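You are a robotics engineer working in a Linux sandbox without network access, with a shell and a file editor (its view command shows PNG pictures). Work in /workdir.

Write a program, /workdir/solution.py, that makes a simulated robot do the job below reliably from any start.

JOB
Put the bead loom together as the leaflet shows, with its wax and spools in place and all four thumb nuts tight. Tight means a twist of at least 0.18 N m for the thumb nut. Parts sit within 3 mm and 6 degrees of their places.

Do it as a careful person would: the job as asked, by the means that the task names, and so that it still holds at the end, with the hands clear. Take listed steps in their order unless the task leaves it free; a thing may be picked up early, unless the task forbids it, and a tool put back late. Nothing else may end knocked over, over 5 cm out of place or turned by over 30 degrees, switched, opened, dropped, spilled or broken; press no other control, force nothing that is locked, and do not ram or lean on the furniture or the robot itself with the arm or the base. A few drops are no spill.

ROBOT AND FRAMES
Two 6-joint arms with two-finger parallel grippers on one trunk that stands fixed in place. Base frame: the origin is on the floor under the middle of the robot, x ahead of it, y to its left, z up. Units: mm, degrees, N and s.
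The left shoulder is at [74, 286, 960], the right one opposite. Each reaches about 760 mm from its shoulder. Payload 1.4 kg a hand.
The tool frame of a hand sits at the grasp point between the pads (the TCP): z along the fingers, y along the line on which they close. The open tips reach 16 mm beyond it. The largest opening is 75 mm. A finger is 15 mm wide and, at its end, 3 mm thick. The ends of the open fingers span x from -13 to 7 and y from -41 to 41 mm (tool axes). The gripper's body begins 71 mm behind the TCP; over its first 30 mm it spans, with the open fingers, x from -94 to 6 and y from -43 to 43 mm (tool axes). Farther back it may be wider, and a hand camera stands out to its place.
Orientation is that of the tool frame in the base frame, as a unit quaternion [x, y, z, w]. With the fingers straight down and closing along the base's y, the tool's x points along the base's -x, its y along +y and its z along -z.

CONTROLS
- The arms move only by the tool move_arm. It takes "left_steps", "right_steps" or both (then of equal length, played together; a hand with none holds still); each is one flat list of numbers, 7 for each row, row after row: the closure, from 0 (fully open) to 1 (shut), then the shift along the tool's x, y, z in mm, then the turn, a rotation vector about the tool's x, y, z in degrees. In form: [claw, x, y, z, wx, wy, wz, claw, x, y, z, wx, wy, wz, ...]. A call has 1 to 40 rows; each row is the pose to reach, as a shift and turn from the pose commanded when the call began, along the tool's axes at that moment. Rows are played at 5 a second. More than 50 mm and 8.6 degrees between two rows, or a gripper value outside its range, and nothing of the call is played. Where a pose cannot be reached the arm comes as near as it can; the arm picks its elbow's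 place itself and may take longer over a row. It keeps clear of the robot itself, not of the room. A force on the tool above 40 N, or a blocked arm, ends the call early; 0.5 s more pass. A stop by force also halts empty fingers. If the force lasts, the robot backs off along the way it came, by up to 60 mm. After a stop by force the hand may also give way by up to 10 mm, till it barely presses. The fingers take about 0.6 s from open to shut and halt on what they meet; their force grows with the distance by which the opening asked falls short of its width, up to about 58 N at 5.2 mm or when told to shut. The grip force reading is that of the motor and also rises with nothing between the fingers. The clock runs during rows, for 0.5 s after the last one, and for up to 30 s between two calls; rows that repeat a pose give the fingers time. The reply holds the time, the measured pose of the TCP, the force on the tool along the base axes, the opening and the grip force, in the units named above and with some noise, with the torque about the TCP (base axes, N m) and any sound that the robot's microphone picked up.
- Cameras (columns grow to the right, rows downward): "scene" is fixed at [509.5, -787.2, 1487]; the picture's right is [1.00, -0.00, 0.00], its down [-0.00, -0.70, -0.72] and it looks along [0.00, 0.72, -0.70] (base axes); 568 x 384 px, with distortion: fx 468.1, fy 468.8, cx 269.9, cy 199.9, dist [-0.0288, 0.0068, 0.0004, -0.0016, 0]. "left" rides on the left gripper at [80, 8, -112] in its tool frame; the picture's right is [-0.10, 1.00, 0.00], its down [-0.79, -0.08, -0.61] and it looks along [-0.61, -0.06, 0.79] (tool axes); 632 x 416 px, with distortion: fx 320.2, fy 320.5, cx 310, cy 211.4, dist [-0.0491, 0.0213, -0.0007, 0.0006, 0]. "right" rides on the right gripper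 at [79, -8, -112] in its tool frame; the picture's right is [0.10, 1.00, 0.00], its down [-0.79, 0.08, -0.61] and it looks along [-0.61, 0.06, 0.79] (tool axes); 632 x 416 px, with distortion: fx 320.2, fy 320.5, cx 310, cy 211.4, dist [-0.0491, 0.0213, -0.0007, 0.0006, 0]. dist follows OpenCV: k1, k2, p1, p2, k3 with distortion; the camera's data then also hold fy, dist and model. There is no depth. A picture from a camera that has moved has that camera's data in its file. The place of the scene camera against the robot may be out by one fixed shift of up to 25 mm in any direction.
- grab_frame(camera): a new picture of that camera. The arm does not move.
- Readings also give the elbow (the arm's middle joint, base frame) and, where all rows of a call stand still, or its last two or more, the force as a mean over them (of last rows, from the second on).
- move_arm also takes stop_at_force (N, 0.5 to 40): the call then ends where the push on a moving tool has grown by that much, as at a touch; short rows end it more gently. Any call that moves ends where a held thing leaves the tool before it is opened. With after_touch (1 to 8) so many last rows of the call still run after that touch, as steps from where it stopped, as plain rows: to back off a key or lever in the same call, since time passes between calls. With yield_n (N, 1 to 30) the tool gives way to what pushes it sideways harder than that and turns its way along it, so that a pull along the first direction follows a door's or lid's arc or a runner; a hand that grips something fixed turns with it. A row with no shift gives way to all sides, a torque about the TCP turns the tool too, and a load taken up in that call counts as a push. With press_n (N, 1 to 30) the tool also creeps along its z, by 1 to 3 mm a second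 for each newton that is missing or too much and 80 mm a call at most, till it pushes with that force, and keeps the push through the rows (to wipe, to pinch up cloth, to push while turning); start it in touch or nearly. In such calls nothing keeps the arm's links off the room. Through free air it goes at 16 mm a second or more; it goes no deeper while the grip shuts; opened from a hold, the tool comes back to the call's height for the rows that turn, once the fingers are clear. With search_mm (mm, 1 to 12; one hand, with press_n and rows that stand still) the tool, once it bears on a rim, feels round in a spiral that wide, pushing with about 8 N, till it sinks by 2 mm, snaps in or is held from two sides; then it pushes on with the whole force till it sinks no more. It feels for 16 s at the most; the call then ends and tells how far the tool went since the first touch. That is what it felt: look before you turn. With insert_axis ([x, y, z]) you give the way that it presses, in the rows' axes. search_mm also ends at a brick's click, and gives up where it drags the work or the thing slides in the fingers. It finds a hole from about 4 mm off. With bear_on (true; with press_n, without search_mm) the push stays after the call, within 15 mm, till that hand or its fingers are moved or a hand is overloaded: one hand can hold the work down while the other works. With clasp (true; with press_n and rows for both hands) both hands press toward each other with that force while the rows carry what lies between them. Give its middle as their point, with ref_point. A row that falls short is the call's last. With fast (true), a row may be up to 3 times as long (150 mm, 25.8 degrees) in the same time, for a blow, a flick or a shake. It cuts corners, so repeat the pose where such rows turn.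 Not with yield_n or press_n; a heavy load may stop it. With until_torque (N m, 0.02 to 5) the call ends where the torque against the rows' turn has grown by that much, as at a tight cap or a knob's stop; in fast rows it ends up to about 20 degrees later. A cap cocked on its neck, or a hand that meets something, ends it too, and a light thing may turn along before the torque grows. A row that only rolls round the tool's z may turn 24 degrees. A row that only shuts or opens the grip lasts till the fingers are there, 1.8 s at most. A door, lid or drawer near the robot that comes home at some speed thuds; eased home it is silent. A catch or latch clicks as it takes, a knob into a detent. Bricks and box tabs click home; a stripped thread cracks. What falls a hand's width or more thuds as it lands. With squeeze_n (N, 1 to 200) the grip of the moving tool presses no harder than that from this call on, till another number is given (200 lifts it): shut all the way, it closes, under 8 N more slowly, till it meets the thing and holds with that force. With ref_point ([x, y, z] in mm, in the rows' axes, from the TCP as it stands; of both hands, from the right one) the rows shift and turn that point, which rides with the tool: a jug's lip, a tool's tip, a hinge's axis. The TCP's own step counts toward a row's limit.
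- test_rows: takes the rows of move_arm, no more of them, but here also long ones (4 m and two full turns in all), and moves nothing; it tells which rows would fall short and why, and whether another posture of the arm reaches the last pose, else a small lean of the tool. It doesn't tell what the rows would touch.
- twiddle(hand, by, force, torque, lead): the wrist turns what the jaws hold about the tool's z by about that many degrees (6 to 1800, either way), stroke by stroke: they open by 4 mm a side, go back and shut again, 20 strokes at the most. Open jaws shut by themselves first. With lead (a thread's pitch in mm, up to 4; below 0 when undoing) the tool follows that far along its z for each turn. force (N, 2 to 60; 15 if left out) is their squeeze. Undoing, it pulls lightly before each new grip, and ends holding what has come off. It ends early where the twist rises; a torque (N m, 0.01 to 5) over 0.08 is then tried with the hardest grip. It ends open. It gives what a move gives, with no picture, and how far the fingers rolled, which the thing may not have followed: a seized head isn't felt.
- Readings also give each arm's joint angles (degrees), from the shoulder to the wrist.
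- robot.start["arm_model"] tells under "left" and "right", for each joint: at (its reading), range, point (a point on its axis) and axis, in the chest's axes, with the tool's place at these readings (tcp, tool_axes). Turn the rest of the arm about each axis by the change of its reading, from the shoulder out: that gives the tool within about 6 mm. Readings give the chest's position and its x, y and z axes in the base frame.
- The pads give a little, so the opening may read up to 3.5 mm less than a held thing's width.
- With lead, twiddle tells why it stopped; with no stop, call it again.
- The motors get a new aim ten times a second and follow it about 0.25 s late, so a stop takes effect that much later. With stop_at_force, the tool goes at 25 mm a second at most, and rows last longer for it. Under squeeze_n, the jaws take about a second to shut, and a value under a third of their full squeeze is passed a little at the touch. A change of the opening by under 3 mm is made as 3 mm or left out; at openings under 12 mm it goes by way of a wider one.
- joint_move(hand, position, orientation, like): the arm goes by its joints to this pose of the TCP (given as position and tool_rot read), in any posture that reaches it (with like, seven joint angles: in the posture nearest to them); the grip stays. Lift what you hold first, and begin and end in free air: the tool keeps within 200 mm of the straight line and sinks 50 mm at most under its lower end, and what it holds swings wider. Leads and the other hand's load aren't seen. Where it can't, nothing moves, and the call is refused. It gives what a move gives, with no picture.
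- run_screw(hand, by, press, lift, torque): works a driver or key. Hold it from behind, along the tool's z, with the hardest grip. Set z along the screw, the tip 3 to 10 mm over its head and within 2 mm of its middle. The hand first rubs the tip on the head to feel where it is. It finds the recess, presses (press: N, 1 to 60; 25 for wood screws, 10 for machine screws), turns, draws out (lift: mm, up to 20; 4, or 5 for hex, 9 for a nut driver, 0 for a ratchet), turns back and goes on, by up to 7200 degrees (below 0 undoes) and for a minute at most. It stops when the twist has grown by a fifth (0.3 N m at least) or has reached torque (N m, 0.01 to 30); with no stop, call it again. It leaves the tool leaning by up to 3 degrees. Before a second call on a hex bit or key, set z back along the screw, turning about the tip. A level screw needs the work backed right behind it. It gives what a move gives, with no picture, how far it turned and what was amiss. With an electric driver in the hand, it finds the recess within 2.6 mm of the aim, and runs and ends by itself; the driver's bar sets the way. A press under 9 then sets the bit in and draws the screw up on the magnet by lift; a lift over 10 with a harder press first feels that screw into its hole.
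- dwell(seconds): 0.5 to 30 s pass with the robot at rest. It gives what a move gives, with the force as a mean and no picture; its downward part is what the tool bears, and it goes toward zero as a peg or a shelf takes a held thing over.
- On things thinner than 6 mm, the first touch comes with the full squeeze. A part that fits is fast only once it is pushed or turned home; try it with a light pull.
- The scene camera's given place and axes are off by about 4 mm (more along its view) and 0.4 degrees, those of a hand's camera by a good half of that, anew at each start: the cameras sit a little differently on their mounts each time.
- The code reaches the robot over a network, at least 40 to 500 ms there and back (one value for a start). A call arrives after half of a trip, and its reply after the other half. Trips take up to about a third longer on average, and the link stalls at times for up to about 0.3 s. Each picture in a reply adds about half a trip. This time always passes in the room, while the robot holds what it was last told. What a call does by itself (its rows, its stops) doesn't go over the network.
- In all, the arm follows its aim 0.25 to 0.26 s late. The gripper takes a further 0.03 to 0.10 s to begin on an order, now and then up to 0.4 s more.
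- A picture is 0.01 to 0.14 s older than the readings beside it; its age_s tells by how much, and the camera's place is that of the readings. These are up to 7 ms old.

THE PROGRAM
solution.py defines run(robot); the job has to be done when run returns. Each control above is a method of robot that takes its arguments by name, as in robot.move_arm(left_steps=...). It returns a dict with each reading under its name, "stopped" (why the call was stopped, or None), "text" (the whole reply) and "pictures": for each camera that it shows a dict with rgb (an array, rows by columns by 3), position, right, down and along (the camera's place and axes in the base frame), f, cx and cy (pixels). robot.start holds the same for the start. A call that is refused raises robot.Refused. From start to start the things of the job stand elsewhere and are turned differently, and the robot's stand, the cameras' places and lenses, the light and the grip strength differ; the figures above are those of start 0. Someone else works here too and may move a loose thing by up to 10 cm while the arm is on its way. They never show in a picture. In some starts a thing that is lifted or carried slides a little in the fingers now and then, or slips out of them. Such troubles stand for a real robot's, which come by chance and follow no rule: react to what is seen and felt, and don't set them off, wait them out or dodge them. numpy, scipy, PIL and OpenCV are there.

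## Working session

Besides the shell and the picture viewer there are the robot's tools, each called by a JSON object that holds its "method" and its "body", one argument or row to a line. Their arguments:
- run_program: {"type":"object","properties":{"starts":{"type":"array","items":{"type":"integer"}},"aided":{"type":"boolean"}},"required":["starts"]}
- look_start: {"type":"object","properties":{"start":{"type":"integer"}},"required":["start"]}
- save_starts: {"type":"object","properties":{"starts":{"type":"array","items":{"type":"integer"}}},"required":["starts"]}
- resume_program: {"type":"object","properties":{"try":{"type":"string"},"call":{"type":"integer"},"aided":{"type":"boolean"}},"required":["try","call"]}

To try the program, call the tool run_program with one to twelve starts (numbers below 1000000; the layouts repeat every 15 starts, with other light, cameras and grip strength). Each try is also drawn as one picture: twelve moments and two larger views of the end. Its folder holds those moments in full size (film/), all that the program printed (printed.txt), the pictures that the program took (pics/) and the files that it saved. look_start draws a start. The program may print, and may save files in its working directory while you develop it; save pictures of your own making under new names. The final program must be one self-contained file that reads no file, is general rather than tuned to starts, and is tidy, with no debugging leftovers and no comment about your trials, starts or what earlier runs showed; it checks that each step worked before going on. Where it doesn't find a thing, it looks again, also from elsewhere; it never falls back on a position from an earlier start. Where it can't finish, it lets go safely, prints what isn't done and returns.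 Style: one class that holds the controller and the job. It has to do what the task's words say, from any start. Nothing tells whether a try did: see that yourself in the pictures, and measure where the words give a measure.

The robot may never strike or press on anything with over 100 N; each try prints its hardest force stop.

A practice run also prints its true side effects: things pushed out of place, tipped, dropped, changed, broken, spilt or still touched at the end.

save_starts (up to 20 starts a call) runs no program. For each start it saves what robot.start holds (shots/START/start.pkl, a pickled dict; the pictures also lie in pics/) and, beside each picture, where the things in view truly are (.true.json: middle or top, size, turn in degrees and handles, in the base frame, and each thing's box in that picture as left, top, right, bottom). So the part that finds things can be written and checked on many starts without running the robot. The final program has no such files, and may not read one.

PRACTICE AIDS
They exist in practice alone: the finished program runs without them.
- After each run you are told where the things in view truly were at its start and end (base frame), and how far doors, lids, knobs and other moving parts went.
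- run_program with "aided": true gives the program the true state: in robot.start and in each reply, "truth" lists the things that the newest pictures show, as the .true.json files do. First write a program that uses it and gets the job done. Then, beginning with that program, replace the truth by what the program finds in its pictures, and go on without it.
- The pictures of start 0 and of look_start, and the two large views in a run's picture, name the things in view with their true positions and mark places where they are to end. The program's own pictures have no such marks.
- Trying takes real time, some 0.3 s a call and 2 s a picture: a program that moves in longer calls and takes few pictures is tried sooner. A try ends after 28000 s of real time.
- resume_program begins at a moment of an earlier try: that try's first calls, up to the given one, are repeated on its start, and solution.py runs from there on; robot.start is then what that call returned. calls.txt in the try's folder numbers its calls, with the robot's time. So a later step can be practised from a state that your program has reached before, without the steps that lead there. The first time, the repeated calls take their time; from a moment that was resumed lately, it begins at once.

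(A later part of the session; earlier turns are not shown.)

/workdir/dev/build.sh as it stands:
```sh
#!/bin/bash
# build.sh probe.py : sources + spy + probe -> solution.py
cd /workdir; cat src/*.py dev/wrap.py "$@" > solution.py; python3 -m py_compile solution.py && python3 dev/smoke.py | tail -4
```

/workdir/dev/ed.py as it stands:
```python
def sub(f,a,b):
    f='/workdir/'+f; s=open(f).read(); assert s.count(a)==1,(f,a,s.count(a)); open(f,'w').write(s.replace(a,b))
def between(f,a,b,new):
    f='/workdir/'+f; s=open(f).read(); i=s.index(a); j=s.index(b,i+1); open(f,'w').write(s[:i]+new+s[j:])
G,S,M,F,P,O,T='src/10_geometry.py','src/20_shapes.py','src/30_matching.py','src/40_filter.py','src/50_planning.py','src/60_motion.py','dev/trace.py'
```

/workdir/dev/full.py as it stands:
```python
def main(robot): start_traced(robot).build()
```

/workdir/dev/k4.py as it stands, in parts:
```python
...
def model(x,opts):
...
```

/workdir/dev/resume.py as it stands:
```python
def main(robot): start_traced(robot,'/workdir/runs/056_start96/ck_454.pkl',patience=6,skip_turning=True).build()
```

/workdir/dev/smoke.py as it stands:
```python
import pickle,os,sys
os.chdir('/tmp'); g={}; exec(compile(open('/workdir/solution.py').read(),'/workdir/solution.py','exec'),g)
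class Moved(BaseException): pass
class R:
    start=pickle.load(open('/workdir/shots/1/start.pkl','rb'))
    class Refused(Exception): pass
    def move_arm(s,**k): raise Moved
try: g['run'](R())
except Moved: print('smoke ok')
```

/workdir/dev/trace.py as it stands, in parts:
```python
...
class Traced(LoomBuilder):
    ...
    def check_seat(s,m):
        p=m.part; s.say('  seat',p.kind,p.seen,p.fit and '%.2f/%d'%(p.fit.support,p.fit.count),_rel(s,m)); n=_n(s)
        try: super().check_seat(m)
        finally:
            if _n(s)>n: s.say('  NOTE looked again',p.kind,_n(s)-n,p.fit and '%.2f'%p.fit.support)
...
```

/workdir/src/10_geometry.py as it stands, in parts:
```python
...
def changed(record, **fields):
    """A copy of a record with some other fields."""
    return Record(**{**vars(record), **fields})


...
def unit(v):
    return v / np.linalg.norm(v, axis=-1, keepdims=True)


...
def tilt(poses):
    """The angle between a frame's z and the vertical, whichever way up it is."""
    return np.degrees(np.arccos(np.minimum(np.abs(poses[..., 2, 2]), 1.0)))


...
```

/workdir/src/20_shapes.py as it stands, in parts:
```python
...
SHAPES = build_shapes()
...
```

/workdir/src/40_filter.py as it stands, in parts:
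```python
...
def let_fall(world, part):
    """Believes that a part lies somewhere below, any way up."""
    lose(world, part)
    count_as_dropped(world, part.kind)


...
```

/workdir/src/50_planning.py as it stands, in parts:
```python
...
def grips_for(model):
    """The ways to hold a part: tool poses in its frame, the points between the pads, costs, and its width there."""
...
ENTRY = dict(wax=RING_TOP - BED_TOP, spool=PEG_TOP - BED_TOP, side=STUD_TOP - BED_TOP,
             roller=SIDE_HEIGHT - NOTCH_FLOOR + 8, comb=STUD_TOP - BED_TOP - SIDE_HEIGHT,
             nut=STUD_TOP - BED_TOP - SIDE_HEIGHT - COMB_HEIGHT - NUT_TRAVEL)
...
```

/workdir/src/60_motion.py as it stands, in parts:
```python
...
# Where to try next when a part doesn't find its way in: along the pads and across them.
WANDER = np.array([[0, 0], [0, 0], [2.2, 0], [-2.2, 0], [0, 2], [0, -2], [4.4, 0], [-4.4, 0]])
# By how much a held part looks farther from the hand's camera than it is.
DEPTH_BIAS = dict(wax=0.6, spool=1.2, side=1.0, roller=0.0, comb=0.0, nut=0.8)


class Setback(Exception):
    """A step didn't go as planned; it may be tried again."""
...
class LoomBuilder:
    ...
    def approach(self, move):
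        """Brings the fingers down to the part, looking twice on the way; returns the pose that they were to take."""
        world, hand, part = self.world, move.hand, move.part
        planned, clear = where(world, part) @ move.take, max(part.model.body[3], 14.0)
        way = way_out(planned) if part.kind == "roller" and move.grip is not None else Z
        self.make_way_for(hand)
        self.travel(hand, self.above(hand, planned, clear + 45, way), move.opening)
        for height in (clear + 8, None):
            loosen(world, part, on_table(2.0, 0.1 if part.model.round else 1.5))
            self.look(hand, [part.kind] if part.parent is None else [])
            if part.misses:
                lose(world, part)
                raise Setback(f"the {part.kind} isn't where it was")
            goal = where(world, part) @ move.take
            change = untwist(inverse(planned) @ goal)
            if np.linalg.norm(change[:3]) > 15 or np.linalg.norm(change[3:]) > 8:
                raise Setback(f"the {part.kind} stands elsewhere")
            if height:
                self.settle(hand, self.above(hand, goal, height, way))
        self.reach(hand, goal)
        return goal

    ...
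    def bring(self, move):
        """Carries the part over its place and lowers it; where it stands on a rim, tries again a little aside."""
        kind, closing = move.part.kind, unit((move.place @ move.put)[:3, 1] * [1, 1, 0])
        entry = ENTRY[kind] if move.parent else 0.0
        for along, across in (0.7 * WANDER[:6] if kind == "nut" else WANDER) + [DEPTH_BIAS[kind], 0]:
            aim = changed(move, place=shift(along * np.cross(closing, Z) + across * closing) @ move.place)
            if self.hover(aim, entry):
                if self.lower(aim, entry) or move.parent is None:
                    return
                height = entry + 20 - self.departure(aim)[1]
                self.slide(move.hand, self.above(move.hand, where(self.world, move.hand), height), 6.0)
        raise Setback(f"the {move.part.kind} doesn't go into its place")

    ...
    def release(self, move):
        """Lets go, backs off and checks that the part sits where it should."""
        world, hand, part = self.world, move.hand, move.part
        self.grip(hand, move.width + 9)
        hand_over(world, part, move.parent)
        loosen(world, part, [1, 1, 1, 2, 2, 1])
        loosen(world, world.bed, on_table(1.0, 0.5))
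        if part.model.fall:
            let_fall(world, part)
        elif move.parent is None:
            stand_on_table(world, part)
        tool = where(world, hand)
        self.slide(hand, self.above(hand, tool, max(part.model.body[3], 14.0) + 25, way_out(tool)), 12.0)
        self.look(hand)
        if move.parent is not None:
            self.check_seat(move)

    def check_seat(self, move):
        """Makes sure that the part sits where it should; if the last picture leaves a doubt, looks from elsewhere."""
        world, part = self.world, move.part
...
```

```bash
cd /workdir/dev; python3 - <<'E'
from ed import *
sub(O,'''[[0, 0], [0, 0], [2.2, 0], [-2.2, 0], [0, 2], [0, -2], [4.4, 0], [-4.4, 0]]''','''[[0, 0], [0, 0], [-2.2, 0], [2.2, 0], [0, 2], [0, -2], [-4.4, 0], [4.4, 0]]''')
sub(O,'''comb=0.0, nut=0.8)
''','''comb=0.0, nut=0.35)
# How far a level hand would skid forwards as it presses down; a leaning one aims short by its share of that.
SKID = 1.5
''')
between(O,'''        kind, closing = move.part.kind''','''            aim = changed(move''','''        kind, tool = move.part.kind, move.place @ move.put
        entry, closing = ENTRY[kind] if move.parent else 0.0, unit(tool[:3, 1] * [1, 1, 0])
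        lead = DEPTH_BIAS[kind] - SKID * tool[:3, 2] @ np.cross(closing, Z)
        for along, across in (0.7 * WANDER[:6] if kind == "nut" else WANDER) + [lead, 0]:
''')
sub(O,'''                raise Setback(f"the {part.kind} isn't where it was")
''','''                raise Setback(f"the {part.kind} isn't where it was")
            if part.model.round and part.fit and not (height or part.seen or part.dropped):
                let_fall(world, part)
                raise Setback(f"the {part.kind} doesn't seem to stand upright")
''')
sub(O,'''            self.check_seat(move)
''','''            self.check_seat(move)
        elif part.known and part.fit and not part.seen:
            let_fall(world, part)
''')
E
python3 - <<'E'
from y1 import *
g_=grips_for(SHAPES['nut'])
for t in g_.poses[[0,1,5,-1]]: print(tilt(t).round(), t[:3,2].round(2), (t[:3,2]@np.cross(unit(t[:3,1]*[1,1,0]),Z)).round(2))
E
cd ..; echo "def main(robot): start_traced(robot,'/workdir/runs/059_start135/ck_637.pkl',patience=6,skip_turning=True).build()" > dev/resume.py; dev/build.sh dev/trace.py dev/resume.py
```

```text
20.0 [-0.3  0.  -0.9] -0.34
10.0 [-0.2  0.  -1. ] -0.17
20.0 [ 0.3  0.  -0.9] 0.34
55.0 [ 0.8  0.  -0.6] 0.82
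real time 1 cpu 1
smoke ok
```

{"method": "resume_program", "body": {
  "try": "059_start135",
  "call": 637,
  "aided": true
}}

```text
start 135: the program ran to its end; ended at 1833 s after 246 calls; force stops 0; side effects: none; picture: runs/060_start135/film.png
truly, at the start (base frame, mm): loom bed middle [443.0, -31.0, 784.0], turned -47.0 degrees; thread wax middle [547.0, -338.0, 750.0], turned -149.0 degrees; warp spool middle [621.0, -196.0, 760.0], turned -11.0 degrees; loom side middle [507.0, 104.0, 763.0], turned 126.0 degrees; warp roller middle [222.0, 193.0, 763.0], turned -70.0 degrees; comb bar middle [729.0, -364.0, 749.0], turned -179.0 degrees; warp spool middle [603.0, -286.0, 760.0], turned -105.0 degrees; loom side middle [540.0, 189.0, 763.0], turned -46.0 degrees; warp roller middle [243.0, 136.0, 763.0], turned -70.0 degrees; comb bar middle [671.0, -89.0, 749.0], turned -132.0 degrees; thumb nut middle [299.0, -42.0, 748.0], turned -47.0 degrees; thumb nut middle [310.0, -118.0, 748.0], turned 111.0 degrees; thumb nut middle [448.0, -235.0, 748.0], turned 70.0 degrees; thumb nut middle [760.0, -183.0, 748.0], turned -40.0 degrees; roller rest middle [232.0, 165.0, 753.0], turned -70.0 degrees
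truly, at the end (base frame, mm): loom bed middle [444.0, -30.0, 784.0], turned -48.0 degrees; thread wax middle [444.0, -30.0, 768.0], turned -113.0 degrees; warp spool middle [477.0, -66.0, 778.0], turned 14.0 degrees; loom side middle [407.0, -64.0, 781.0], turned 132.0 degrees; warp roller middle [365.0, 56.0, 789.0], turned -48.0 degrees; comb bar middle [498.0, -90.0, 813.0], turned -48.0 degrees; warp spool middle [411.0, 6.0, 778.0], turned -69.0 degrees; loom side middle [481.0, 3.0, 781.0], turned -48.0 degrees; warp roller middle [524.0, -118.0, 789.0], turned -48.0 degrees; comb bar middle [391.0, 29.0, 813.0], turned -48.0 degrees; thumb nut middle [427.0, 63.0, 824.0], turned 104.0 degrees; thumb nut middle [353.0, -4.0, 824.0], turned -72.0 degrees; thumb nut middle [461.0, -123.0, 824.0], turned -133.0 degrees; thumb nut middle [535.0, -55.0, 824.0], turned -26.0 degrees; sealed bead pot middle [389.0, 615.0, 779.0], turned -45.0 degrees; sealed bead pot middle [459.0, 559.0, 779.0], turned -45.0 degrees
Setback: the nut isn't where it was.
Setback: the nut doesn't seem to stand upright.
The loom is assembled.
real time 711 cpu 75
```

```bash
cd /workdir; dev/build.sh dev/trace.py dev/full.py
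```

```text
real time 5 cpu 7
smoke ok
```

{"method": "run_program", "body": {
  "starts": [136,139,140,141,142,143,144,146,148,150,152,163],
  "aided": true
}}

```text
start 136: the program ran to its end; ended at 1188 s after 705 calls; force stops 0; side effects: none; picture: runs/061_start136/film.png
truly, at the start (base frame, mm): loom bed middle [460.0, 240.0, 784.0], turned -90.0 degrees; thread wax middle [546.0, 45.0, 750.0], turned -18.0 degrees; warp spool middle [334.0, 98.0, 760.0], turned -72.0 degrees; loom side middle [652.0, 281.0, 763.0], turned 102.0 degrees; warp roller middle [378.0, 563.0, 763.0], turned -78.0 degrees; comb bar middle [425.0, -4.0, 749.0], turned 158.0 degrees; warp spool middle [397.0, -113.0, 760.0], turned -139.0 degrees; loom side middle [620.0, -57.0, 763.0], turned 91.0 degrees; warp roller middle [391.0, 505.0, 763.0], turned -78.0 degrees; comb bar middle [468.0, -208.0, 749.0], turned 103.0 degrees; thumb nut middle [313.0, 378.0, 748.0], turned 86.0 degrees; thumb nut middle [300.0, 285.0, 748.0], turned -147.0 degrees; thumb nut middle [317.0, 232.0, 748.0], turned -59.0 degrees; thumb nut middle [308.0, -18.0, 748.0], turned -84.0 degrees; roller rest middle [385.0, 535.0, 753.0], turned -78.0 degrees
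truly, at the end (base frame, mm): loom bed middle [460.0, 240.0, 784.0], turned -90.0 degrees; warp spool middle [460.0, 289.0, 778.0], turned 163.0 degrees; loom side middle [410.0, 239.0, 781.0], turned 90.0 degrees; warp roller middle [461.0, 122.0, 789.0], turned -90.0 degrees; comb bar middle [460.0, 319.0, 813.0], turned -90.0 degrees; warp spool middle [460.0, 191.0, 778.0], turned -109.0 degrees; loom side middle [510.0, 240.0, 781.0], turned 90.0 degrees; warp roller middle [459.0, 357.0, 789.0], turned -90.0 degrees; comb bar middle [460.0, 160.0, 813.0], turned 90.0 degrees; thumb nut middle [410.0, 320.0, 824.0], turned -26.0 degrees; thumb nut middle [410.0, 160.0, 824.0], turned 40.0 degrees; thumb nut middle [510.0, 320.0, 824.0], turned 117.0 degrees; roller rest middle [385.0, 532.0, 753.0], turned -78.0 degrees
[134] move_arm None ['left hand out of reach, approached as far as the arm can: row 32 (row 32: the arm would meet the other arm; short by 7.0 mm and 
The loom is assembled.
real time 1929 cpu 156

start 139: the program ran to its end; ended at 1281 s after 678 calls; force stops 0; side effects: none; picture: runs/061_start139/film.png
truly, at the start (base frame, mm): loom bed middle [404.0, -9.0, 784.0], turned 128.0 degrees; thread wax middle [570.0, -300.0, 750.0], turned 127.0 degrees; warp spool middle [615.0, -386.0, 760.0], turned -62.0 degrees; loom side middle [410.0, 271.0, 763.0], turned 125.0 degrees; warp roller middle [242.0, 235.0, 763.0], turned -37.0 degrees; comb bar middle [614.0, -227.0, 749.0], turned -153.0 degrees; warp spool middle [520.0, -247.0, 760.0], turned -127.0 degrees; loom side middle [664.0, -8.0, 763.0], turned -48.0 degrees; warp roller middle [290.0, 199.0, 763.0], turned -37.0 degrees; comb bar middle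 [657.0, -134.0, 749.0], turned 49.0 degrees; thumb nut middle [406.0, -214.0, 748.0], turned -85.0 degrees; thumb nut middle [292.0, -82.0, 748.0], turned -37.0 degrees; thumb nut middle [508.0, 108.0, 748.0], turned 175.0 degrees; thumb nut middle [679.0, -303.0, 748.0], turned -132.0 degrees; roller rest middle [265.0, 217.0, 753.0], turned -37.0 degrees; leaflet middle [721.0, 211.0, 873.0], turned -45.0 degrees
truly, at the end (base frame, mm): loom bed middle [404.0, -9.0, 784.0], turned 128.0 degrees; thread wax middle [404.0, -9.0, 768.0], turned 172.0 degrees; warp spool middle [374.0, 29.0, 778.0], turned -4.0 degrees; loom side middle [366.0, -41.0, 781.0], turned 128.0 degrees; warp roller middle [332.0, 83.0, 789.0], turned -52.0 degrees; comb bar middle [454.0, -72.0, 813.0], turned -52.0 degrees; warp spool middle [435.0, -48.0, 778.0], turned 85.0 degrees; loom side middle [444.0, 22.0, 781.0], turned -52.0 degrees; warp roller middle [478.0, -102.0, 789.0], turned 128.0 degrees; comb bar middle [355.0, 54.0, 813.0], turned 128.0 degrees; thumb nut middle [316.0, 23.0, 824.0], turned 83.0 degrees; thumb nut middle [415.0, -103.0, 824.0], turned -50.0 degrees; thumb nut middle [394.0, 85.0, 824.0], turned 139.0 degrees; thumb nut middle [493.0, -41.0, 824.0], turned -134.0 degrees; sealed bead pot middle [353.0, 651.0, 779.0], turned -45.0 degrees; sealed bead pot middle [424.0, 594.0, 779.0], turned -45.0 degrees
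[146 282s]   NOTE looked again side 4 0.74
The loom is assembled.
real time 2099 cpu 136

start 140: the program ran to its end; ended at 1458 s after 885 calls; force stops 0; side effects: none; picture: runs/061_start140/film.png
truly, at the start (base frame, mm): loom bed middle [470.0, -134.0, 784.0], turned -102.0 degrees; thread wax middle [608.0, -461.0, 750.0], turned -80.0 degrees; warp spool middle [348.0, -485.0, 760.0], turned 162.0 degrees; loom side middle [617.0, -28.0, 763.0], turned -87.0 degrees; warp roller middle [469.0, 175.0, 763.0], turned -87.0 degrees; comb bar middle [401.0, -360.0, 749.0], turned 109.0 degrees; warp spool middle [534.0, -550.0, 760.0], turned 95.0 degrees; loom side middle [655.0, -377.0, 763.0], turned 16.0 degrees; warp roller middle [472.0, 115.0, 763.0], turned -87.0 degrees; comb bar middle [425.0, -574.0, 749.0], turned -85.0 degrees; thumb nut middle [299.0, -40.0, 748.0], turned 18.0 degrees; thumb nut middle [308.0, -311.0, 748.0], turned -92.0 degrees; thumb nut middle [328.0, -423.0, 748.0], turned 82.0 degrees; thumb nut middle [316.0, -134.0, 748.0], turned 73.0 degrees; roller rest middle [470.0, 146.0, 753.0], turned -87.0 degrees
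truly, at the end (base frame, mm): loom bed middle [471.0, -133.0, 784.0], turned -102.0 degrees; thread wax middle [471.0, -133.0, 768.0], turned -25.0 degrees; warp spool middle [462.0, -181.0, 778.0], turned -145.0 degrees; loom side middle [521.0, -144.0, 781.0], turned -102.0 degrees; warp roller middle [497.0, -18.0, 789.0], turned -102.0 degrees; comb bar middle [454.0, -211.0, 813.0], turned 78.0 degrees; warp spool middle [481.0, -85.0, 778.0], turned 140.0 degrees; loom side middle [423.0, -122.0, 781.0], turned 78.0 degrees; warp roller middle [446.0, -249.0, 789.0], turned -102.0 degrees; comb bar middle [489.0, -54.0, 813.0], turned -102.0 degrees; thumb nut middle [406.0, -201.0, 824.0], turned 63.0 degrees; thumb nut middle [439.0, -44.0, 824.0], turned -83.0 degrees; thumb nut middle [503.0, -222.0, 824.0], turned 41.0 degrees; roller rest middle [470.0, 143.0, 753.0], turned -87.0 degrees
[38 71s]   LOWER FAILED
[49 87s]   LOWER FAILED
[60 102s]   LOWER FAILED
[71 118s]   LOWER FAILED
[82 134s]   LOWER FAILED
[93 149s]   LOWER FAILED
[104 164s]   LOWER FAILED
[115 180s]   LOWER FAILED
Setback: the wax doesn't go into its place.
Setback: the nut stands elsewhere.
Setback: the nut stands elsewhere.
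The loom is assembled.
real time 2385 cpu 194

start 141: the program ran to its end; ended at 1304 s after 809 calls; force stops 0; side effects: none; picture: runs/061_start141/film.png
truly, at the start (base frame, mm): loom bed middle [465.0, 147.0, 784.0], turned 90.0 degrees; thread wax middle [299.0, 181.0, 750.0], turned -136.0 degrees; warp spool middle [443.0, -202.0, 760.0], turned -39.0 degrees; loom side middle [633.0, 282.0, 763.0], turned -104.0 degrees; warp roller middle [477.0, 471.0, 763.0], turned -89.0 degrees; comb bar middle [450.0, -85.0, 749.0], turned -47.0 degrees; warp spool middle [336.0, -8.0, 760.0], turned -2.0 degrees; loom side middle [631.0, -13.0, 763.0], turned -94.0 degrees; warp roller middle [478.0, 411.0, 763.0], turned -89.0 degrees; comb bar middle [545.0, -173.0, 749.0], turned -16.0 degrees; thumb nut middle [264.0, -12.0, 748.0], turned 54.0 degrees; thumb nut middle [305.0, -77.0, 748.0], turned 151.0 degrees; thumb nut middle [299.0, 275.0, 748.0], turned 69.0 degrees; thumb nut middle [413.0, -276.0, 748.0], turned -105.0 degrees; roller rest middle [478.0, 441.0, 753.0], turned -89.0 degrees
truly, at the end (base frame, mm): loom bed middle [464.0, 148.0, 784.0], turned 90.0 degrees; thread wax middle [464.0, 148.0, 768.0], turned -9.0 degrees; warp spool middle [464.0, 98.0, 778.0], turned 2.0 degrees; loom side middle [515.0, 147.0, 781.0], turned 90.0 degrees; warp roller middle [465.0, 30.0, 789.0], turned -90.0 degrees; comb bar middle [465.0, 228.0, 813.0], turned -90.0 degrees; warp spool middle [464.0, 196.0, 778.0], turned -141.0 degrees; loom side middle [415.0, 148.0, 781.0], turned -90.0 degrees; warp roller middle [465.0, 265.0, 789.0], turned -90.0 degrees; comb bar middle [465.0, 68.0, 813.0], turned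 -90.0 degrees; thumb nut middle [414.0, 228.0, 824.0], turned 4.0 degrees; thumb nut middle [514.0, 228.0, 824.0], turned -25.0 degrees; thumb nut middle [514.0, 68.0, 824.0], turned -150.0 degrees; thumb nut middle [414.0, 68.0, 824.0], turned -99.0 degrees; roller rest middle [477.0, 439.0, 753.0], turned -89.0 degrees
[154 262s]   NOTE looked again side 2 0.79
[501] move_arm None ["left hand out of reach, approached as far as the arm can: row 1 (row 1: the arm can't take that pose from this posture; short by
Setback: the left hand fell short of its aim.
[518] move_arm None ["left hand out of reach, approached as far as the arm can: row 1 (row 1: the arm can't take that pose from this posture; short by
Setback: the left hand fell short of its aim.
[534] move_arm None ["left hand out of reach, approached as far as the arm can: row 1 (row 1: the arm can't take that pose from this posture; short by
Setback: the left hand fell short of its aim.
[551] move_arm None ["left hand out of reach, approached as far as the arm can: row 1 (row 1: the arm can't take that pose from this posture; short by
Setback: the left hand fell short of its aim.
[788] move_arm None ["left hand out of reach, approached as far as the arm can: row 1 (row 1: the arm can't take that pose from this posture; short by
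Setback: the left hand fell short of its aim.
The loom is assembled.
real time 2173 cpu 150

start 142: the program ran to its end; ended at 1330 s after 736 calls; force stops 0; side effects: none; picture: runs/061_start142/film.png
truly, at the start (base frame, mm): loom bed middle [454.0, 33.0, 784.0], turned 100.0 degrees; thread wax middle [411.0, -185.0, 750.0], turned 174.0 degrees; warp spool middle [314.0, -256.0, 760.0], turned -179.0 degrees; loom side middle [642.0, 334.0, 763.0], turned -90.0 degrees; warp roller middle [387.0, 318.0, 763.0], turned -95.0 degrees; comb bar middle [564.0, -342.0, 749.0], turned -87.0 degrees; warp spool middle [317.0, -130.0, 760.0], turned 138.0 degrees; loom side middle [598.0, -15.0, 763.0], turned 84.0 degrees; warp roller middle [382.0, 258.0, 763.0], turned -95.0 degrees; comb bar middle [612.0, -242.0, 749.0], turned 50.0 degrees; thumb nut middle [320.0, 88.0, 748.0], turned 180.0 degrees; thumb nut middle [540.0, 326.0, 748.0], turned -146.0 degrees; thumb nut middle [390.0, -248.0, 748.0], turned -107.0 degrees; thumb nut middle [661.0, -105.0, 748.0], turned 55.0 degrees; roller rest middle [385.0, 288.0, 753.0], turned -95.0 degrees
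truly, at the end (base frame, mm): loom bed middle [455.0, 33.0, 784.0], turned 100.0 degrees; loom side middle [504.0, 41.0, 781.0], turned 100.0 degrees; comb bar middle [441.0, 112.0, 813.0], turned -80.0 degrees; warp spool middle [446.0, 81.0, 778.0], turned -27.0 degrees; loom side middle [406.0, 24.0, 781.0], turned 100.0 degrees; warp roller middle [434.0, 148.0, 789.0], turned -80.0 degrees; thumb nut middle [392.0, 103.0, 824.0], turned 148.0 degrees; thumb nut middle [490.0, 120.0, 824.0], turned 163.0 degrees; roller rest middle [385.0, 287.0, 753.0], turned -95.0 degrees
Setback: the comb isn't where it was.
The loom is assembled.
real time 2207 cpu 154

start 143: the program ran to its end; ended at 1285 s after 695 calls; force stops 0; side effects: none; picture: runs/061_start143/film.png
truly, at the start (base frame, mm): loom bed middle [460.0, 140.0, 784.0], turned -90.0 degrees; thread wax middle [377.0, -82.0, 750.0], turned -137.0 degrees; warp spool middle [301.0, -131.0, 760.0], turned 90.0 degrees; loom side middle [653.0, 301.0, 763.0], turned -98.0 degrees; warp roller middle [424.0, 475.0, 763.0], turned -87.0 degrees; comb bar middle [501.0, -78.0, 749.0], turned 90.0 degrees; warp spool middle [403.0, -272.0, 760.0], turned -92.0 degrees; loom side middle [648.0, -28.0, 763.0], turned -77.0 degrees; warp roller middle [428.0, 415.0, 763.0], turned -87.0 degrees; comb bar middle [500.0, -163.0, 749.0], turned -109.0 degrees; thumb nut middle [537.0, 344.0, 748.0], turned 90.0 degrees; thumb nut middle [353.0, 169.0, 748.0], turned -51.0 degrees; thumb nut middle [313.0, -2.0, 748.0], turned -114.0 degrees; thumb nut middle [350.0, 53.0, 748.0], turned -33.0 degrees; roller rest middle [426.0, 445.0, 753.0], turned -87.0 degrees
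truly, at the end (base frame, mm): loom bed middle [460.0, 141.0, 784.0], turned -90.0 degrees; thread wax middle [460.0, 141.0, 768.0], turned -106.0 degrees; warp spool middle [461.0, 190.0, 778.0], turned -48.0 degrees; loom side middle [411.0, 141.0, 781.0], turned 90.0 degrees; warp roller middle [460.0, 23.0, 789.0], turned -90.0 degrees; comb bar middle [462.0, 220.0, 813.0], turned 90.0 degrees; warp spool middle [460.0, 92.0, 778.0], turned -112.0 degrees; loom side middle [511.0, 140.0, 781.0], turned -90.0 degrees; warp roller middle [461.0, 258.0, 789.0], turned -90.0 degrees; comb bar middle [459.0, 61.0, 813.0], turned -90.0 degrees; thumb nut middle [410.0, 61.0, 824.0], turned 36.0 degrees; thumb nut middle [510.0, 60.0, 824.0], turned -135.0 degrees; thumb nut middle [411.0, 221.0, 824.0], turned -120.0 degrees; thumb nut middle [511.0, 220.0, 824.0], turned 175.0 degrees; roller rest middle [426.0, 443.0, 753.0], turned -87.0 degrees
Setback: the nut isn't where it was.
The loom is assembled.
real time 2124 cpu 147

start 144: the program ran to its end; ended at 1187 s after 684 calls; force stops 0; side effects: none; picture: runs/061_start144/film.png
truly, at the start (base frame, mm): loom bed middle [397.0, 186.0, 784.0], turned -93.0 degrees; thread wax middle [264.0, -126.0, 750.0], turned 19.0 degrees; warp spool middle [283.0, 192.0, 760.0], turned -179.0 degrees; loom side middle [576.0, 355.0, 763.0], turned -79.0 degrees; warp roller middle [341.0, 501.0, 763.0], turned -72.0 degrees; comb bar middle [514.0, -153.0, 749.0], turned -12.0 degrees; warp spool middle [439.0, -8.0, 760.0], turned 177.0 degrees; loom side middle [589.0, -3.0, 763.0], turned -79.0 degrees; warp roller middle [360.0, 444.0, 763.0], turned -72.0 degrees; comb bar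 middle [444.0, -254.0, 749.0], turned -92.0 degrees; thumb nut middle [575.0, 173.0, 748.0], turned -129.0 degrees; thumb nut middle [275.0, 124.0, 748.0], turned -49.0 degrees; thumb nut middle [330.0, -91.0, 748.0], turned -174.0 degrees; thumb nut middle [316.0, -25.0, 748.0], turned -126.0 degrees; roller rest middle [350.0, 473.0, 753.0], turned -72.0 degrees
truly, at the end (base frame, mm): loom bed middle [398.0, 187.0, 784.0], turned -93.0 degrees; thread wax middle [398.0, 187.0, 768.0], turned 9.0 degrees; warp spool middle [396.0, 137.0, 778.0], turned -54.0 degrees; loom side middle [349.0, 189.0, 781.0], turned 87.0 degrees; warp roller middle [393.0, 69.0, 789.0], turned -93.0 degrees; comb bar middle [403.0, 267.0, 813.0], turned 87.0 degrees; warp spool middle [400.0, 236.0, 778.0], turned 24.0 degrees; loom side middle [448.0, 185.0, 781.0], turned -92.0 degrees; warp roller middle [403.0, 305.0, 789.0], turned -93.0 degrees; comb bar middle [394.0, 108.0, 813.0], turned -92.0 degrees; thumb nut middle [444.0, 105.0, 824.0], turned 171.0 degrees; thumb nut middle [352.0, 269.0, 824.0], turned 6.0 degrees; thumb nut middle [344.0, 109.0, 824.0], turned 0.0 degrees; roller rest middle [350.0, 471.0, 753.0], turned -72.0 degrees
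The loom is assembled.
real time 1943 cpu 147

start 146: the program ran to its end; ended at 1338 s after 789 calls; force stops 0; side effects: none; picture: runs/061_start146/film.png
truly, at the start (base frame, mm): loom bed middle [410.0, -10.0, 784.0], turned -90.0 degrees; thread wax middle [255.0, -15.0, 750.0], turned -139.0 degrees; warp spool middle [359.0, -344.0, 760.0], turned 79.0 degrees; loom side middle [579.0, 248.0, 763.0], turned 59.0 degrees; warp roller middle [330.0, 322.0, 763.0], turned -81.0 degrees; comb bar middle [357.0, -438.0, 749.0], turned -139.0 degrees; warp spool middle [246.0, -249.0, 760.0], turned 147.0 degrees; loom side middle [527.0, -259.0, 763.0], turned -97.0 degrees; warp roller middle [339.0, 263.0, 763.0], turned -81.0 degrees; comb bar middle [624.0, -253.0, 749.0], turned -164.0 degrees; thumb nut middle [267.0, -141.0, 748.0], turned -174.0 degrees; thumb nut middle [250.0, -194.0, 748.0], turned 87.0 degrees; thumb nut middle [429.0, -208.0, 748.0], turned 37.0 degrees; thumb nut middle [345.0, -235.0, 748.0], turned 144.0 degrees; roller rest middle [334.0, 293.0, 753.0], turned -81.0 degrees
truly, at the end (base frame, mm): loom bed middle [410.0, -9.0, 784.0], turned -89.0 degrees; thread wax middle [410.0, -9.0, 768.0], turned -3.0 degrees; warp spool middle [410.0, -59.0, 778.0], turned 142.0 degrees; loom side middle [360.0, -10.0, 781.0], turned -90.0 degrees; warp roller middle [410.0, 108.0, 789.0], turned -89.0 degrees; comb bar middle [410.0, -89.0, 813.0], turned -89.0 degrees; warp spool middle [409.0, 39.0, 778.0], turned -15.0 degrees; loom side middle [460.0, -9.0, 781.0], turned -89.0 degrees; warp roller middle [411.0, -127.0, 789.0], turned -89.0 degrees; comb bar middle [408.0, 71.0, 813.0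], turned -89.0 degrees; thumb nut middle [459.0, 71.0, 824.0], turned 33.0 degrees; thumb nut middle [359.0, 70.0, 824.0], turned -94.0 degrees; thumb nut middle [360.0, -90.0, 824.0], turned 179.0 degrees; thumb nut middle [460.0, -89.0, 824.0], turned -87.0 degrees; roller rest middle [334.0, 293.0, 753.0], turned -81.0 degrees
[658] move_arm stopped in row 7 (left hand): the held thing left the tool; the commanded pose is now the measured one ['stopped in row 7 (left hand): 
Setback: the nut stands elsewhere.
The loom is assembled.
real time 2202 cpu 167

start 148: the program ran to its end; ended at 1211 s after 733 calls; force stops 0; side effects: none; picture: runs/061_start148/film.png
truly, at the start (base frame, mm): loom bed middle [360.0, -210.0, 784.0], turned -90.0 degrees; thread wax middle [258.0, -475.0, 750.0], turned 11.0 degrees; warp spool middle [385.0, -558.0, 760.0], turned -30.0 degrees; loom side middle [537.0, -26.0, 763.0], turned 91.0 degrees; warp roller middle [298.0, 121.0, 763.0], turned -100.0 degrees; comb bar middle [397.0, -447.0, 749.0], turned 64.0 degrees; warp spool middle [255.0, -571.0, 760.0], turned 71.0 degrees; loom side middle [520.0, -321.0, 763.0], turned -94.0 degrees; warp roller middle [287.0, 62.0, 763.0], turned -100.0 degrees; comb bar middle [485.0, -563.0, 749.0], turned 177.0 degrees; thumb nut middle [241.0, -224.0, 748.0], turned -4.0 degrees; thumb nut middle [209.0, -410.0, 748.0], turned 148.0 degrees; thumb nut middle [217.0, -278.0, 748.0], turned 119.0 degrees; thumb nut middle [241.0, -148.0, 748.0], turned -104.0 degrees; roller rest middle [293.0, 93.0, 753.0], turned -100.0 degrees
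truly, at the end (base frame, mm): loom bed middle [360.0, -210.0, 784.0], turned -90.0 degrees; thread wax middle [360.0, -210.0, 768.0], turned 41.0 degrees; warp spool middle [360.0, -161.0, 778.0], turned -131.0 degrees; loom side middle [311.0, -209.0, 781.0], turned 90.0 degrees; warp roller middle [361.0, -91.0, 789.0], turned -90.0 degrees; comb bar middle [360.0, -130.0, 813.0], turned 90.0 degrees; warp spool middle [360.0, -259.0, 778.0], turned -80.0 degrees; loom side middle [411.0, -210.0, 781.0], turned 90.0 degrees; warp roller middle [361.0, -328.0, 789.0], turned -90.0 degrees; comb bar middle [361.0, -290.0, 813.0], turned -89.0 degrees; thumb nut middle [410.0, -130.0, 824.0], turned -75.0 degrees; thumb nut middle [310.0, -290.0, 824.0], turned -115.0 degrees; thumb nut middle [310.0, -130.0, 824.0], turned -17.0 degrees; thumb nut middle [410.0, -290.0, 824.0], turned -173.0 degrees; roller rest middle [292.0, 88.0, 753.0], turned -101.0 degrees
Setback: the nut isn't where it was.
The loom is assembled.
real time 2081 cpu 159

start 150: the program ran to its end; ended at 1360 s after 663 calls; force stops 0; side effects: none; picture: runs/061_start150/film.png
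truly, at the start (base frame, mm): loom bed middle [443.0, -31.0, 784.0], turned -47.0 degrees; thread wax middle [547.0, -338.0, 750.0], turned -149.0 degrees; warp spool middle [621.0, -196.0, 760.0], turned -11.0 degrees; loom side middle [507.0, 104.0, 763.0], turned 126.0 degrees; warp roller middle [222.0, 193.0, 763.0], turned -70.0 degrees; comb bar middle [729.0, -364.0, 749.0], turned -179.0 degrees; warp spool middle [603.0, -286.0, 760.0], turned -105.0 degrees; loom side middle [540.0, 189.0, 763.0], turned -46.0 degrees; warp roller middle [243.0, 136.0, 763.0], turned -70.0 degrees; comb bar middle [671.0, -89.0, 749.0], turned -132.0 degrees; thumb nut middle [299.0, -42.0, 748.0], turned -47.0 degrees; thumb nut middle [310.0, -118.0, 748.0], turned 111.0 degrees; thumb nut middle [448.0, -235.0, 748.0], turned 70.0 degrees; thumb nut middle [760.0, -183.0, 748.0], turned -40.0 degrees; sealed bead pot middle [389.0, 615.0, 779.0], turned -45.0 degrees; sealed bead pot middle [459.0, 559.0, 779.0], turned -45.0 degrees
truly, at the end (base frame, mm): loom bed middle [443.0, -31.0, 784.0], turned -48.0 degrees; thread wax middle [442.0, -31.0, 768.0], turned -113.0 degrees; warp spool middle [475.0, -67.0, 778.0], turned 15.0 degrees; loom side middle [406.0, -65.0, 781.0], turned 133.0 degrees; warp roller middle [363.0, 55.0, 789.0], turned -48.0 degrees; comb bar middle [496.0, -90.0, 813.0], turned -47.0 degrees; warp spool middle [409.0, 5.0, 778.0], turned -69.0 degrees; loom side middle [480.0, 2.0, 781.0], turned -48.0 degrees; warp roller middle [522.0, -119.0, 789.0], turned -48.0 degrees; comb bar middle [389.0, 28.0, 813.0], turned -48.0 degrees; thumb nut middle [426.0, 62.0, 824.0], turned 110.0 degrees; thumb nut middle [352.0, -5.0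, 824.0], turned -72.0 degrees; thumb nut middle [459.0, -124.0, 824.0], turned -134.0 degrees; thumb nut middle [774.0, -261.0, 748.0], turned -7.0 degrees; sealed bead pot middle [389.0, 615.0, 779.0], turned -45.0 degrees; sealed bead pot middle [459.0, 559.0, 779.0], turned -45.0 degrees
Setback: the comb has slid too far in the fingers.
Setback: a nut can't be reached.
Setback: a nut can't be reached.
Setback: a nut can't be reached.
Setback: a nut can't be reached.
Setback: a nut can't be reached.
Setback: a nut can't be reached.
Setback: a nut can't be reached.
Setback: a nut can't be reached.
Setback: a nut can't be reached.
Setback: a nut can't be reached.
Setback: a nut can't be reached.
Setback: a nut can't be reached.
Setback: a nut can't be reached.
Giving up: a nut can't be reached.
Not done: 1 x nut not in place; 1 x nut not tight.
real time 2120 cpu 266

start 152: the program ran to its end; ended at 1498 s after 864 calls; force stops 0; side effects: none; picture: runs/061_start152/film.png
truly, at the start (base frame, mm): loom bed middle [453.0, -17.0, 784.0], turned -41.0 degrees; thread wax middle [652.0, -390.0, 750.0], turned 45.0 degrees; warp spool middle [653.0, -100.0, 760.0], turned -63.0 degrees; loom side middle [560.0, 146.0, 763.0], turned 139.0 degrees; warp roller middle [266.0, 207.0, 763.0], turned -39.0 degrees; comb bar middle [706.0, -283.0, 749.0], turned -24.0 degrees; warp spool middle [571.0, -333.0, 760.0], turned 131.0 degrees; loom side middle [620.0, 7.0, 763.0], turned -44.0 degrees; warp roller middle [313.0, 170.0, 763.0], turned -39.0 degrees; comb bar middle [675.0, -223.0, 749.0], turned -45.0 degrees; thumb nut middle [515.0, -228.0, 748.0], turned 165.0 degrees; thumb nut middle [563.0, -256.0, 748.0], turned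 -68.0 degrees; thumb nut middle [471.0, 145.0, 748.0], turned 71.0 degrees; thumb nut middle [634.0, -342.0, 748.0], turned 143.0 degrees; roller rest middle [289.0, 189.0, 753.0], turned -39.0 degrees
truly, at the end (base frame, mm): loom bed middle [454.0, -17.0, 784.0], turned -43.0 degrees; thread wax middle [454.0, -17.0, 768.0], turned 87.0 degrees; warp spool middle [490.0, -50.0, 778.0], turned -70.0 degrees; loom side middle [421.0, -54.0, 781.0], turned 138.0 degrees; warp roller middle [368.0, 63.0, 789.0], turned 138.0 degrees; comb bar middle [513.0, -70.0, 813.0], turned -42.0 degrees; warp spool middle [418.0, 16.0, 778.0], turned 176.0 degrees; loom side middle [488.0, 20.0, 781.0], turned -42.0 degrees; warp roller middle [542.0, -96.0, 789.0], turned -42.0 degrees; comb bar middle [395.0, 37.0, 813.0], turned -42.0 degrees; thumb nut middle [362.0, 0.0, 824.0], turned 84.0 degrees; thumb nut middle [479.0, -108.0, 824.0], turned 77.0 degrees; thumb nut middle [429.0, 74.0, 824.0], turned -158.0 degrees; thumb nut middle [547.0, -34.0, 824.0], turned 141.0 degrees; sealed bead pot middle [389.0, 615.0, 779.0], turned -45.0 degrees; sealed bead pot middle [460.0, 559.0, 779.0], turned -45.0 degrees
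[206] move_arm stopped in row 5 (left hand): the held thing left the tool; the commanded pose is now the measured one ['stopped in row 5 (left hand): 
Setback: stopped in row 5 (left hand): the held thing left the tool.
[293 573s]   LOWER FAILED
[453] move_arm stopped in row 8 (right hand): the held thing left the tool; the commanded pose is now the measured one ['heard: thud', 'stopped in row
Setback: stopped in row 8 (right hand): the held thing left the tool.
The loom is assembled.
real time 2431 cpu 250

start 163: the program ran to its end; ended at 1112 s after 692 calls; force stops 0; side effects: none; picture: runs/061_start163/film.png
truly, at the start (base frame, mm): loom bed middle [360.0, -210.0, 784.0], turned -90.0 degrees; thread wax middle [258.0, -476.0, 750.0], turned 11.0 degrees; warp spool middle [385.0, -558.0, 760.0], turned -30.0 degrees; loom side middle [537.0, -26.0, 763.0], turned 91.0 degrees; warp roller middle [298.0, 121.0, 763.0], turned -100.0 degrees; comb bar middle [397.0, -448.0, 749.0], turned 64.0 degrees; warp spool middle [255.0, -571.0, 760.0], turned 71.0 degrees; loom side middle [520.0, -321.0, 763.0], turned -94.0 degrees; warp roller middle [287.0, 62.0, 763.0], turned -100.0 degrees; comb bar middle [485.0, -563.0, 749.0], turned 177.0 degrees; thumb nut middle [241.0, -224.0, 748.0], turned -4.0 degrees; thumb nut middle [209.0, -410.0, 748.0], turned 148.0 degrees; thumb nut middle [217.0, -278.0, 748.0], turned 119.0 degrees; thumb nut middle [241.0, -148.0, 748.0], turned -104.0 degrees; roller rest middle [293.0, 92.0, 753.0], turned -100.0 degrees
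truly, at the end (base frame, mm): loom bed middle [360.0, -210.0, 784.0], turned -90.0 degrees; thread wax middle [360.0, -210.0, 768.0], turned 41.0 degrees; warp spool middle [360.0, -161.0, 778.0], turned -130.0 degrees; loom side middle [311.0, -210.0, 781.0], turned 90.0 degrees; comb bar middle [361.0, -291.0, 813.0], turned 90.0 degrees; warp spool middle [360.0, -259.0, 778.0], turned -89.0 degrees; loom side middle [411.0, -210.0, 781.0], turned 90.0 degrees; warp roller middle [361.0, -327.0, 789.0], turned -90.0 degrees; comb bar middle [359.0, -130.0, 813.0], turned -90.0 degrees; thumb nut middle [411.0, -290.0, 824.0], turned -132.0 degrees; thumb nut middle [410.0, -130.0, 824.0], turned -89.0 degrees; thumb nut middle [311.0, -290.0, 824.0], turned 151.0 degrees; thumb nut middle [310.0, -130.0, 824.0], turned 177.0 degrees; roller rest middle [292.0, 89.0, 753.0], turned -101.0 degrees
Setback: the spool stands elsewhere.
The loom is assembled.
real time 1984 cpu 146
```

```bash
cd /workdir; wc -l src/*.py; ls runs | tail -15
```

```text
   221 src/10_geometry.py
   338 src/20_shapes.py
   177 src/30_matching.py
   385 src/40_filter.py
   524 src/50_planning.py
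   105 src/55_dropped.py
   612 src/60_motion.py
  2362 total
059_start145
059_start153
060_start135
061_start136
061_start139
061_start140
061_start141
061_start142
061_start143
061_start144
061_start146
061_start148
061_start150
061_start152
061_start163
```

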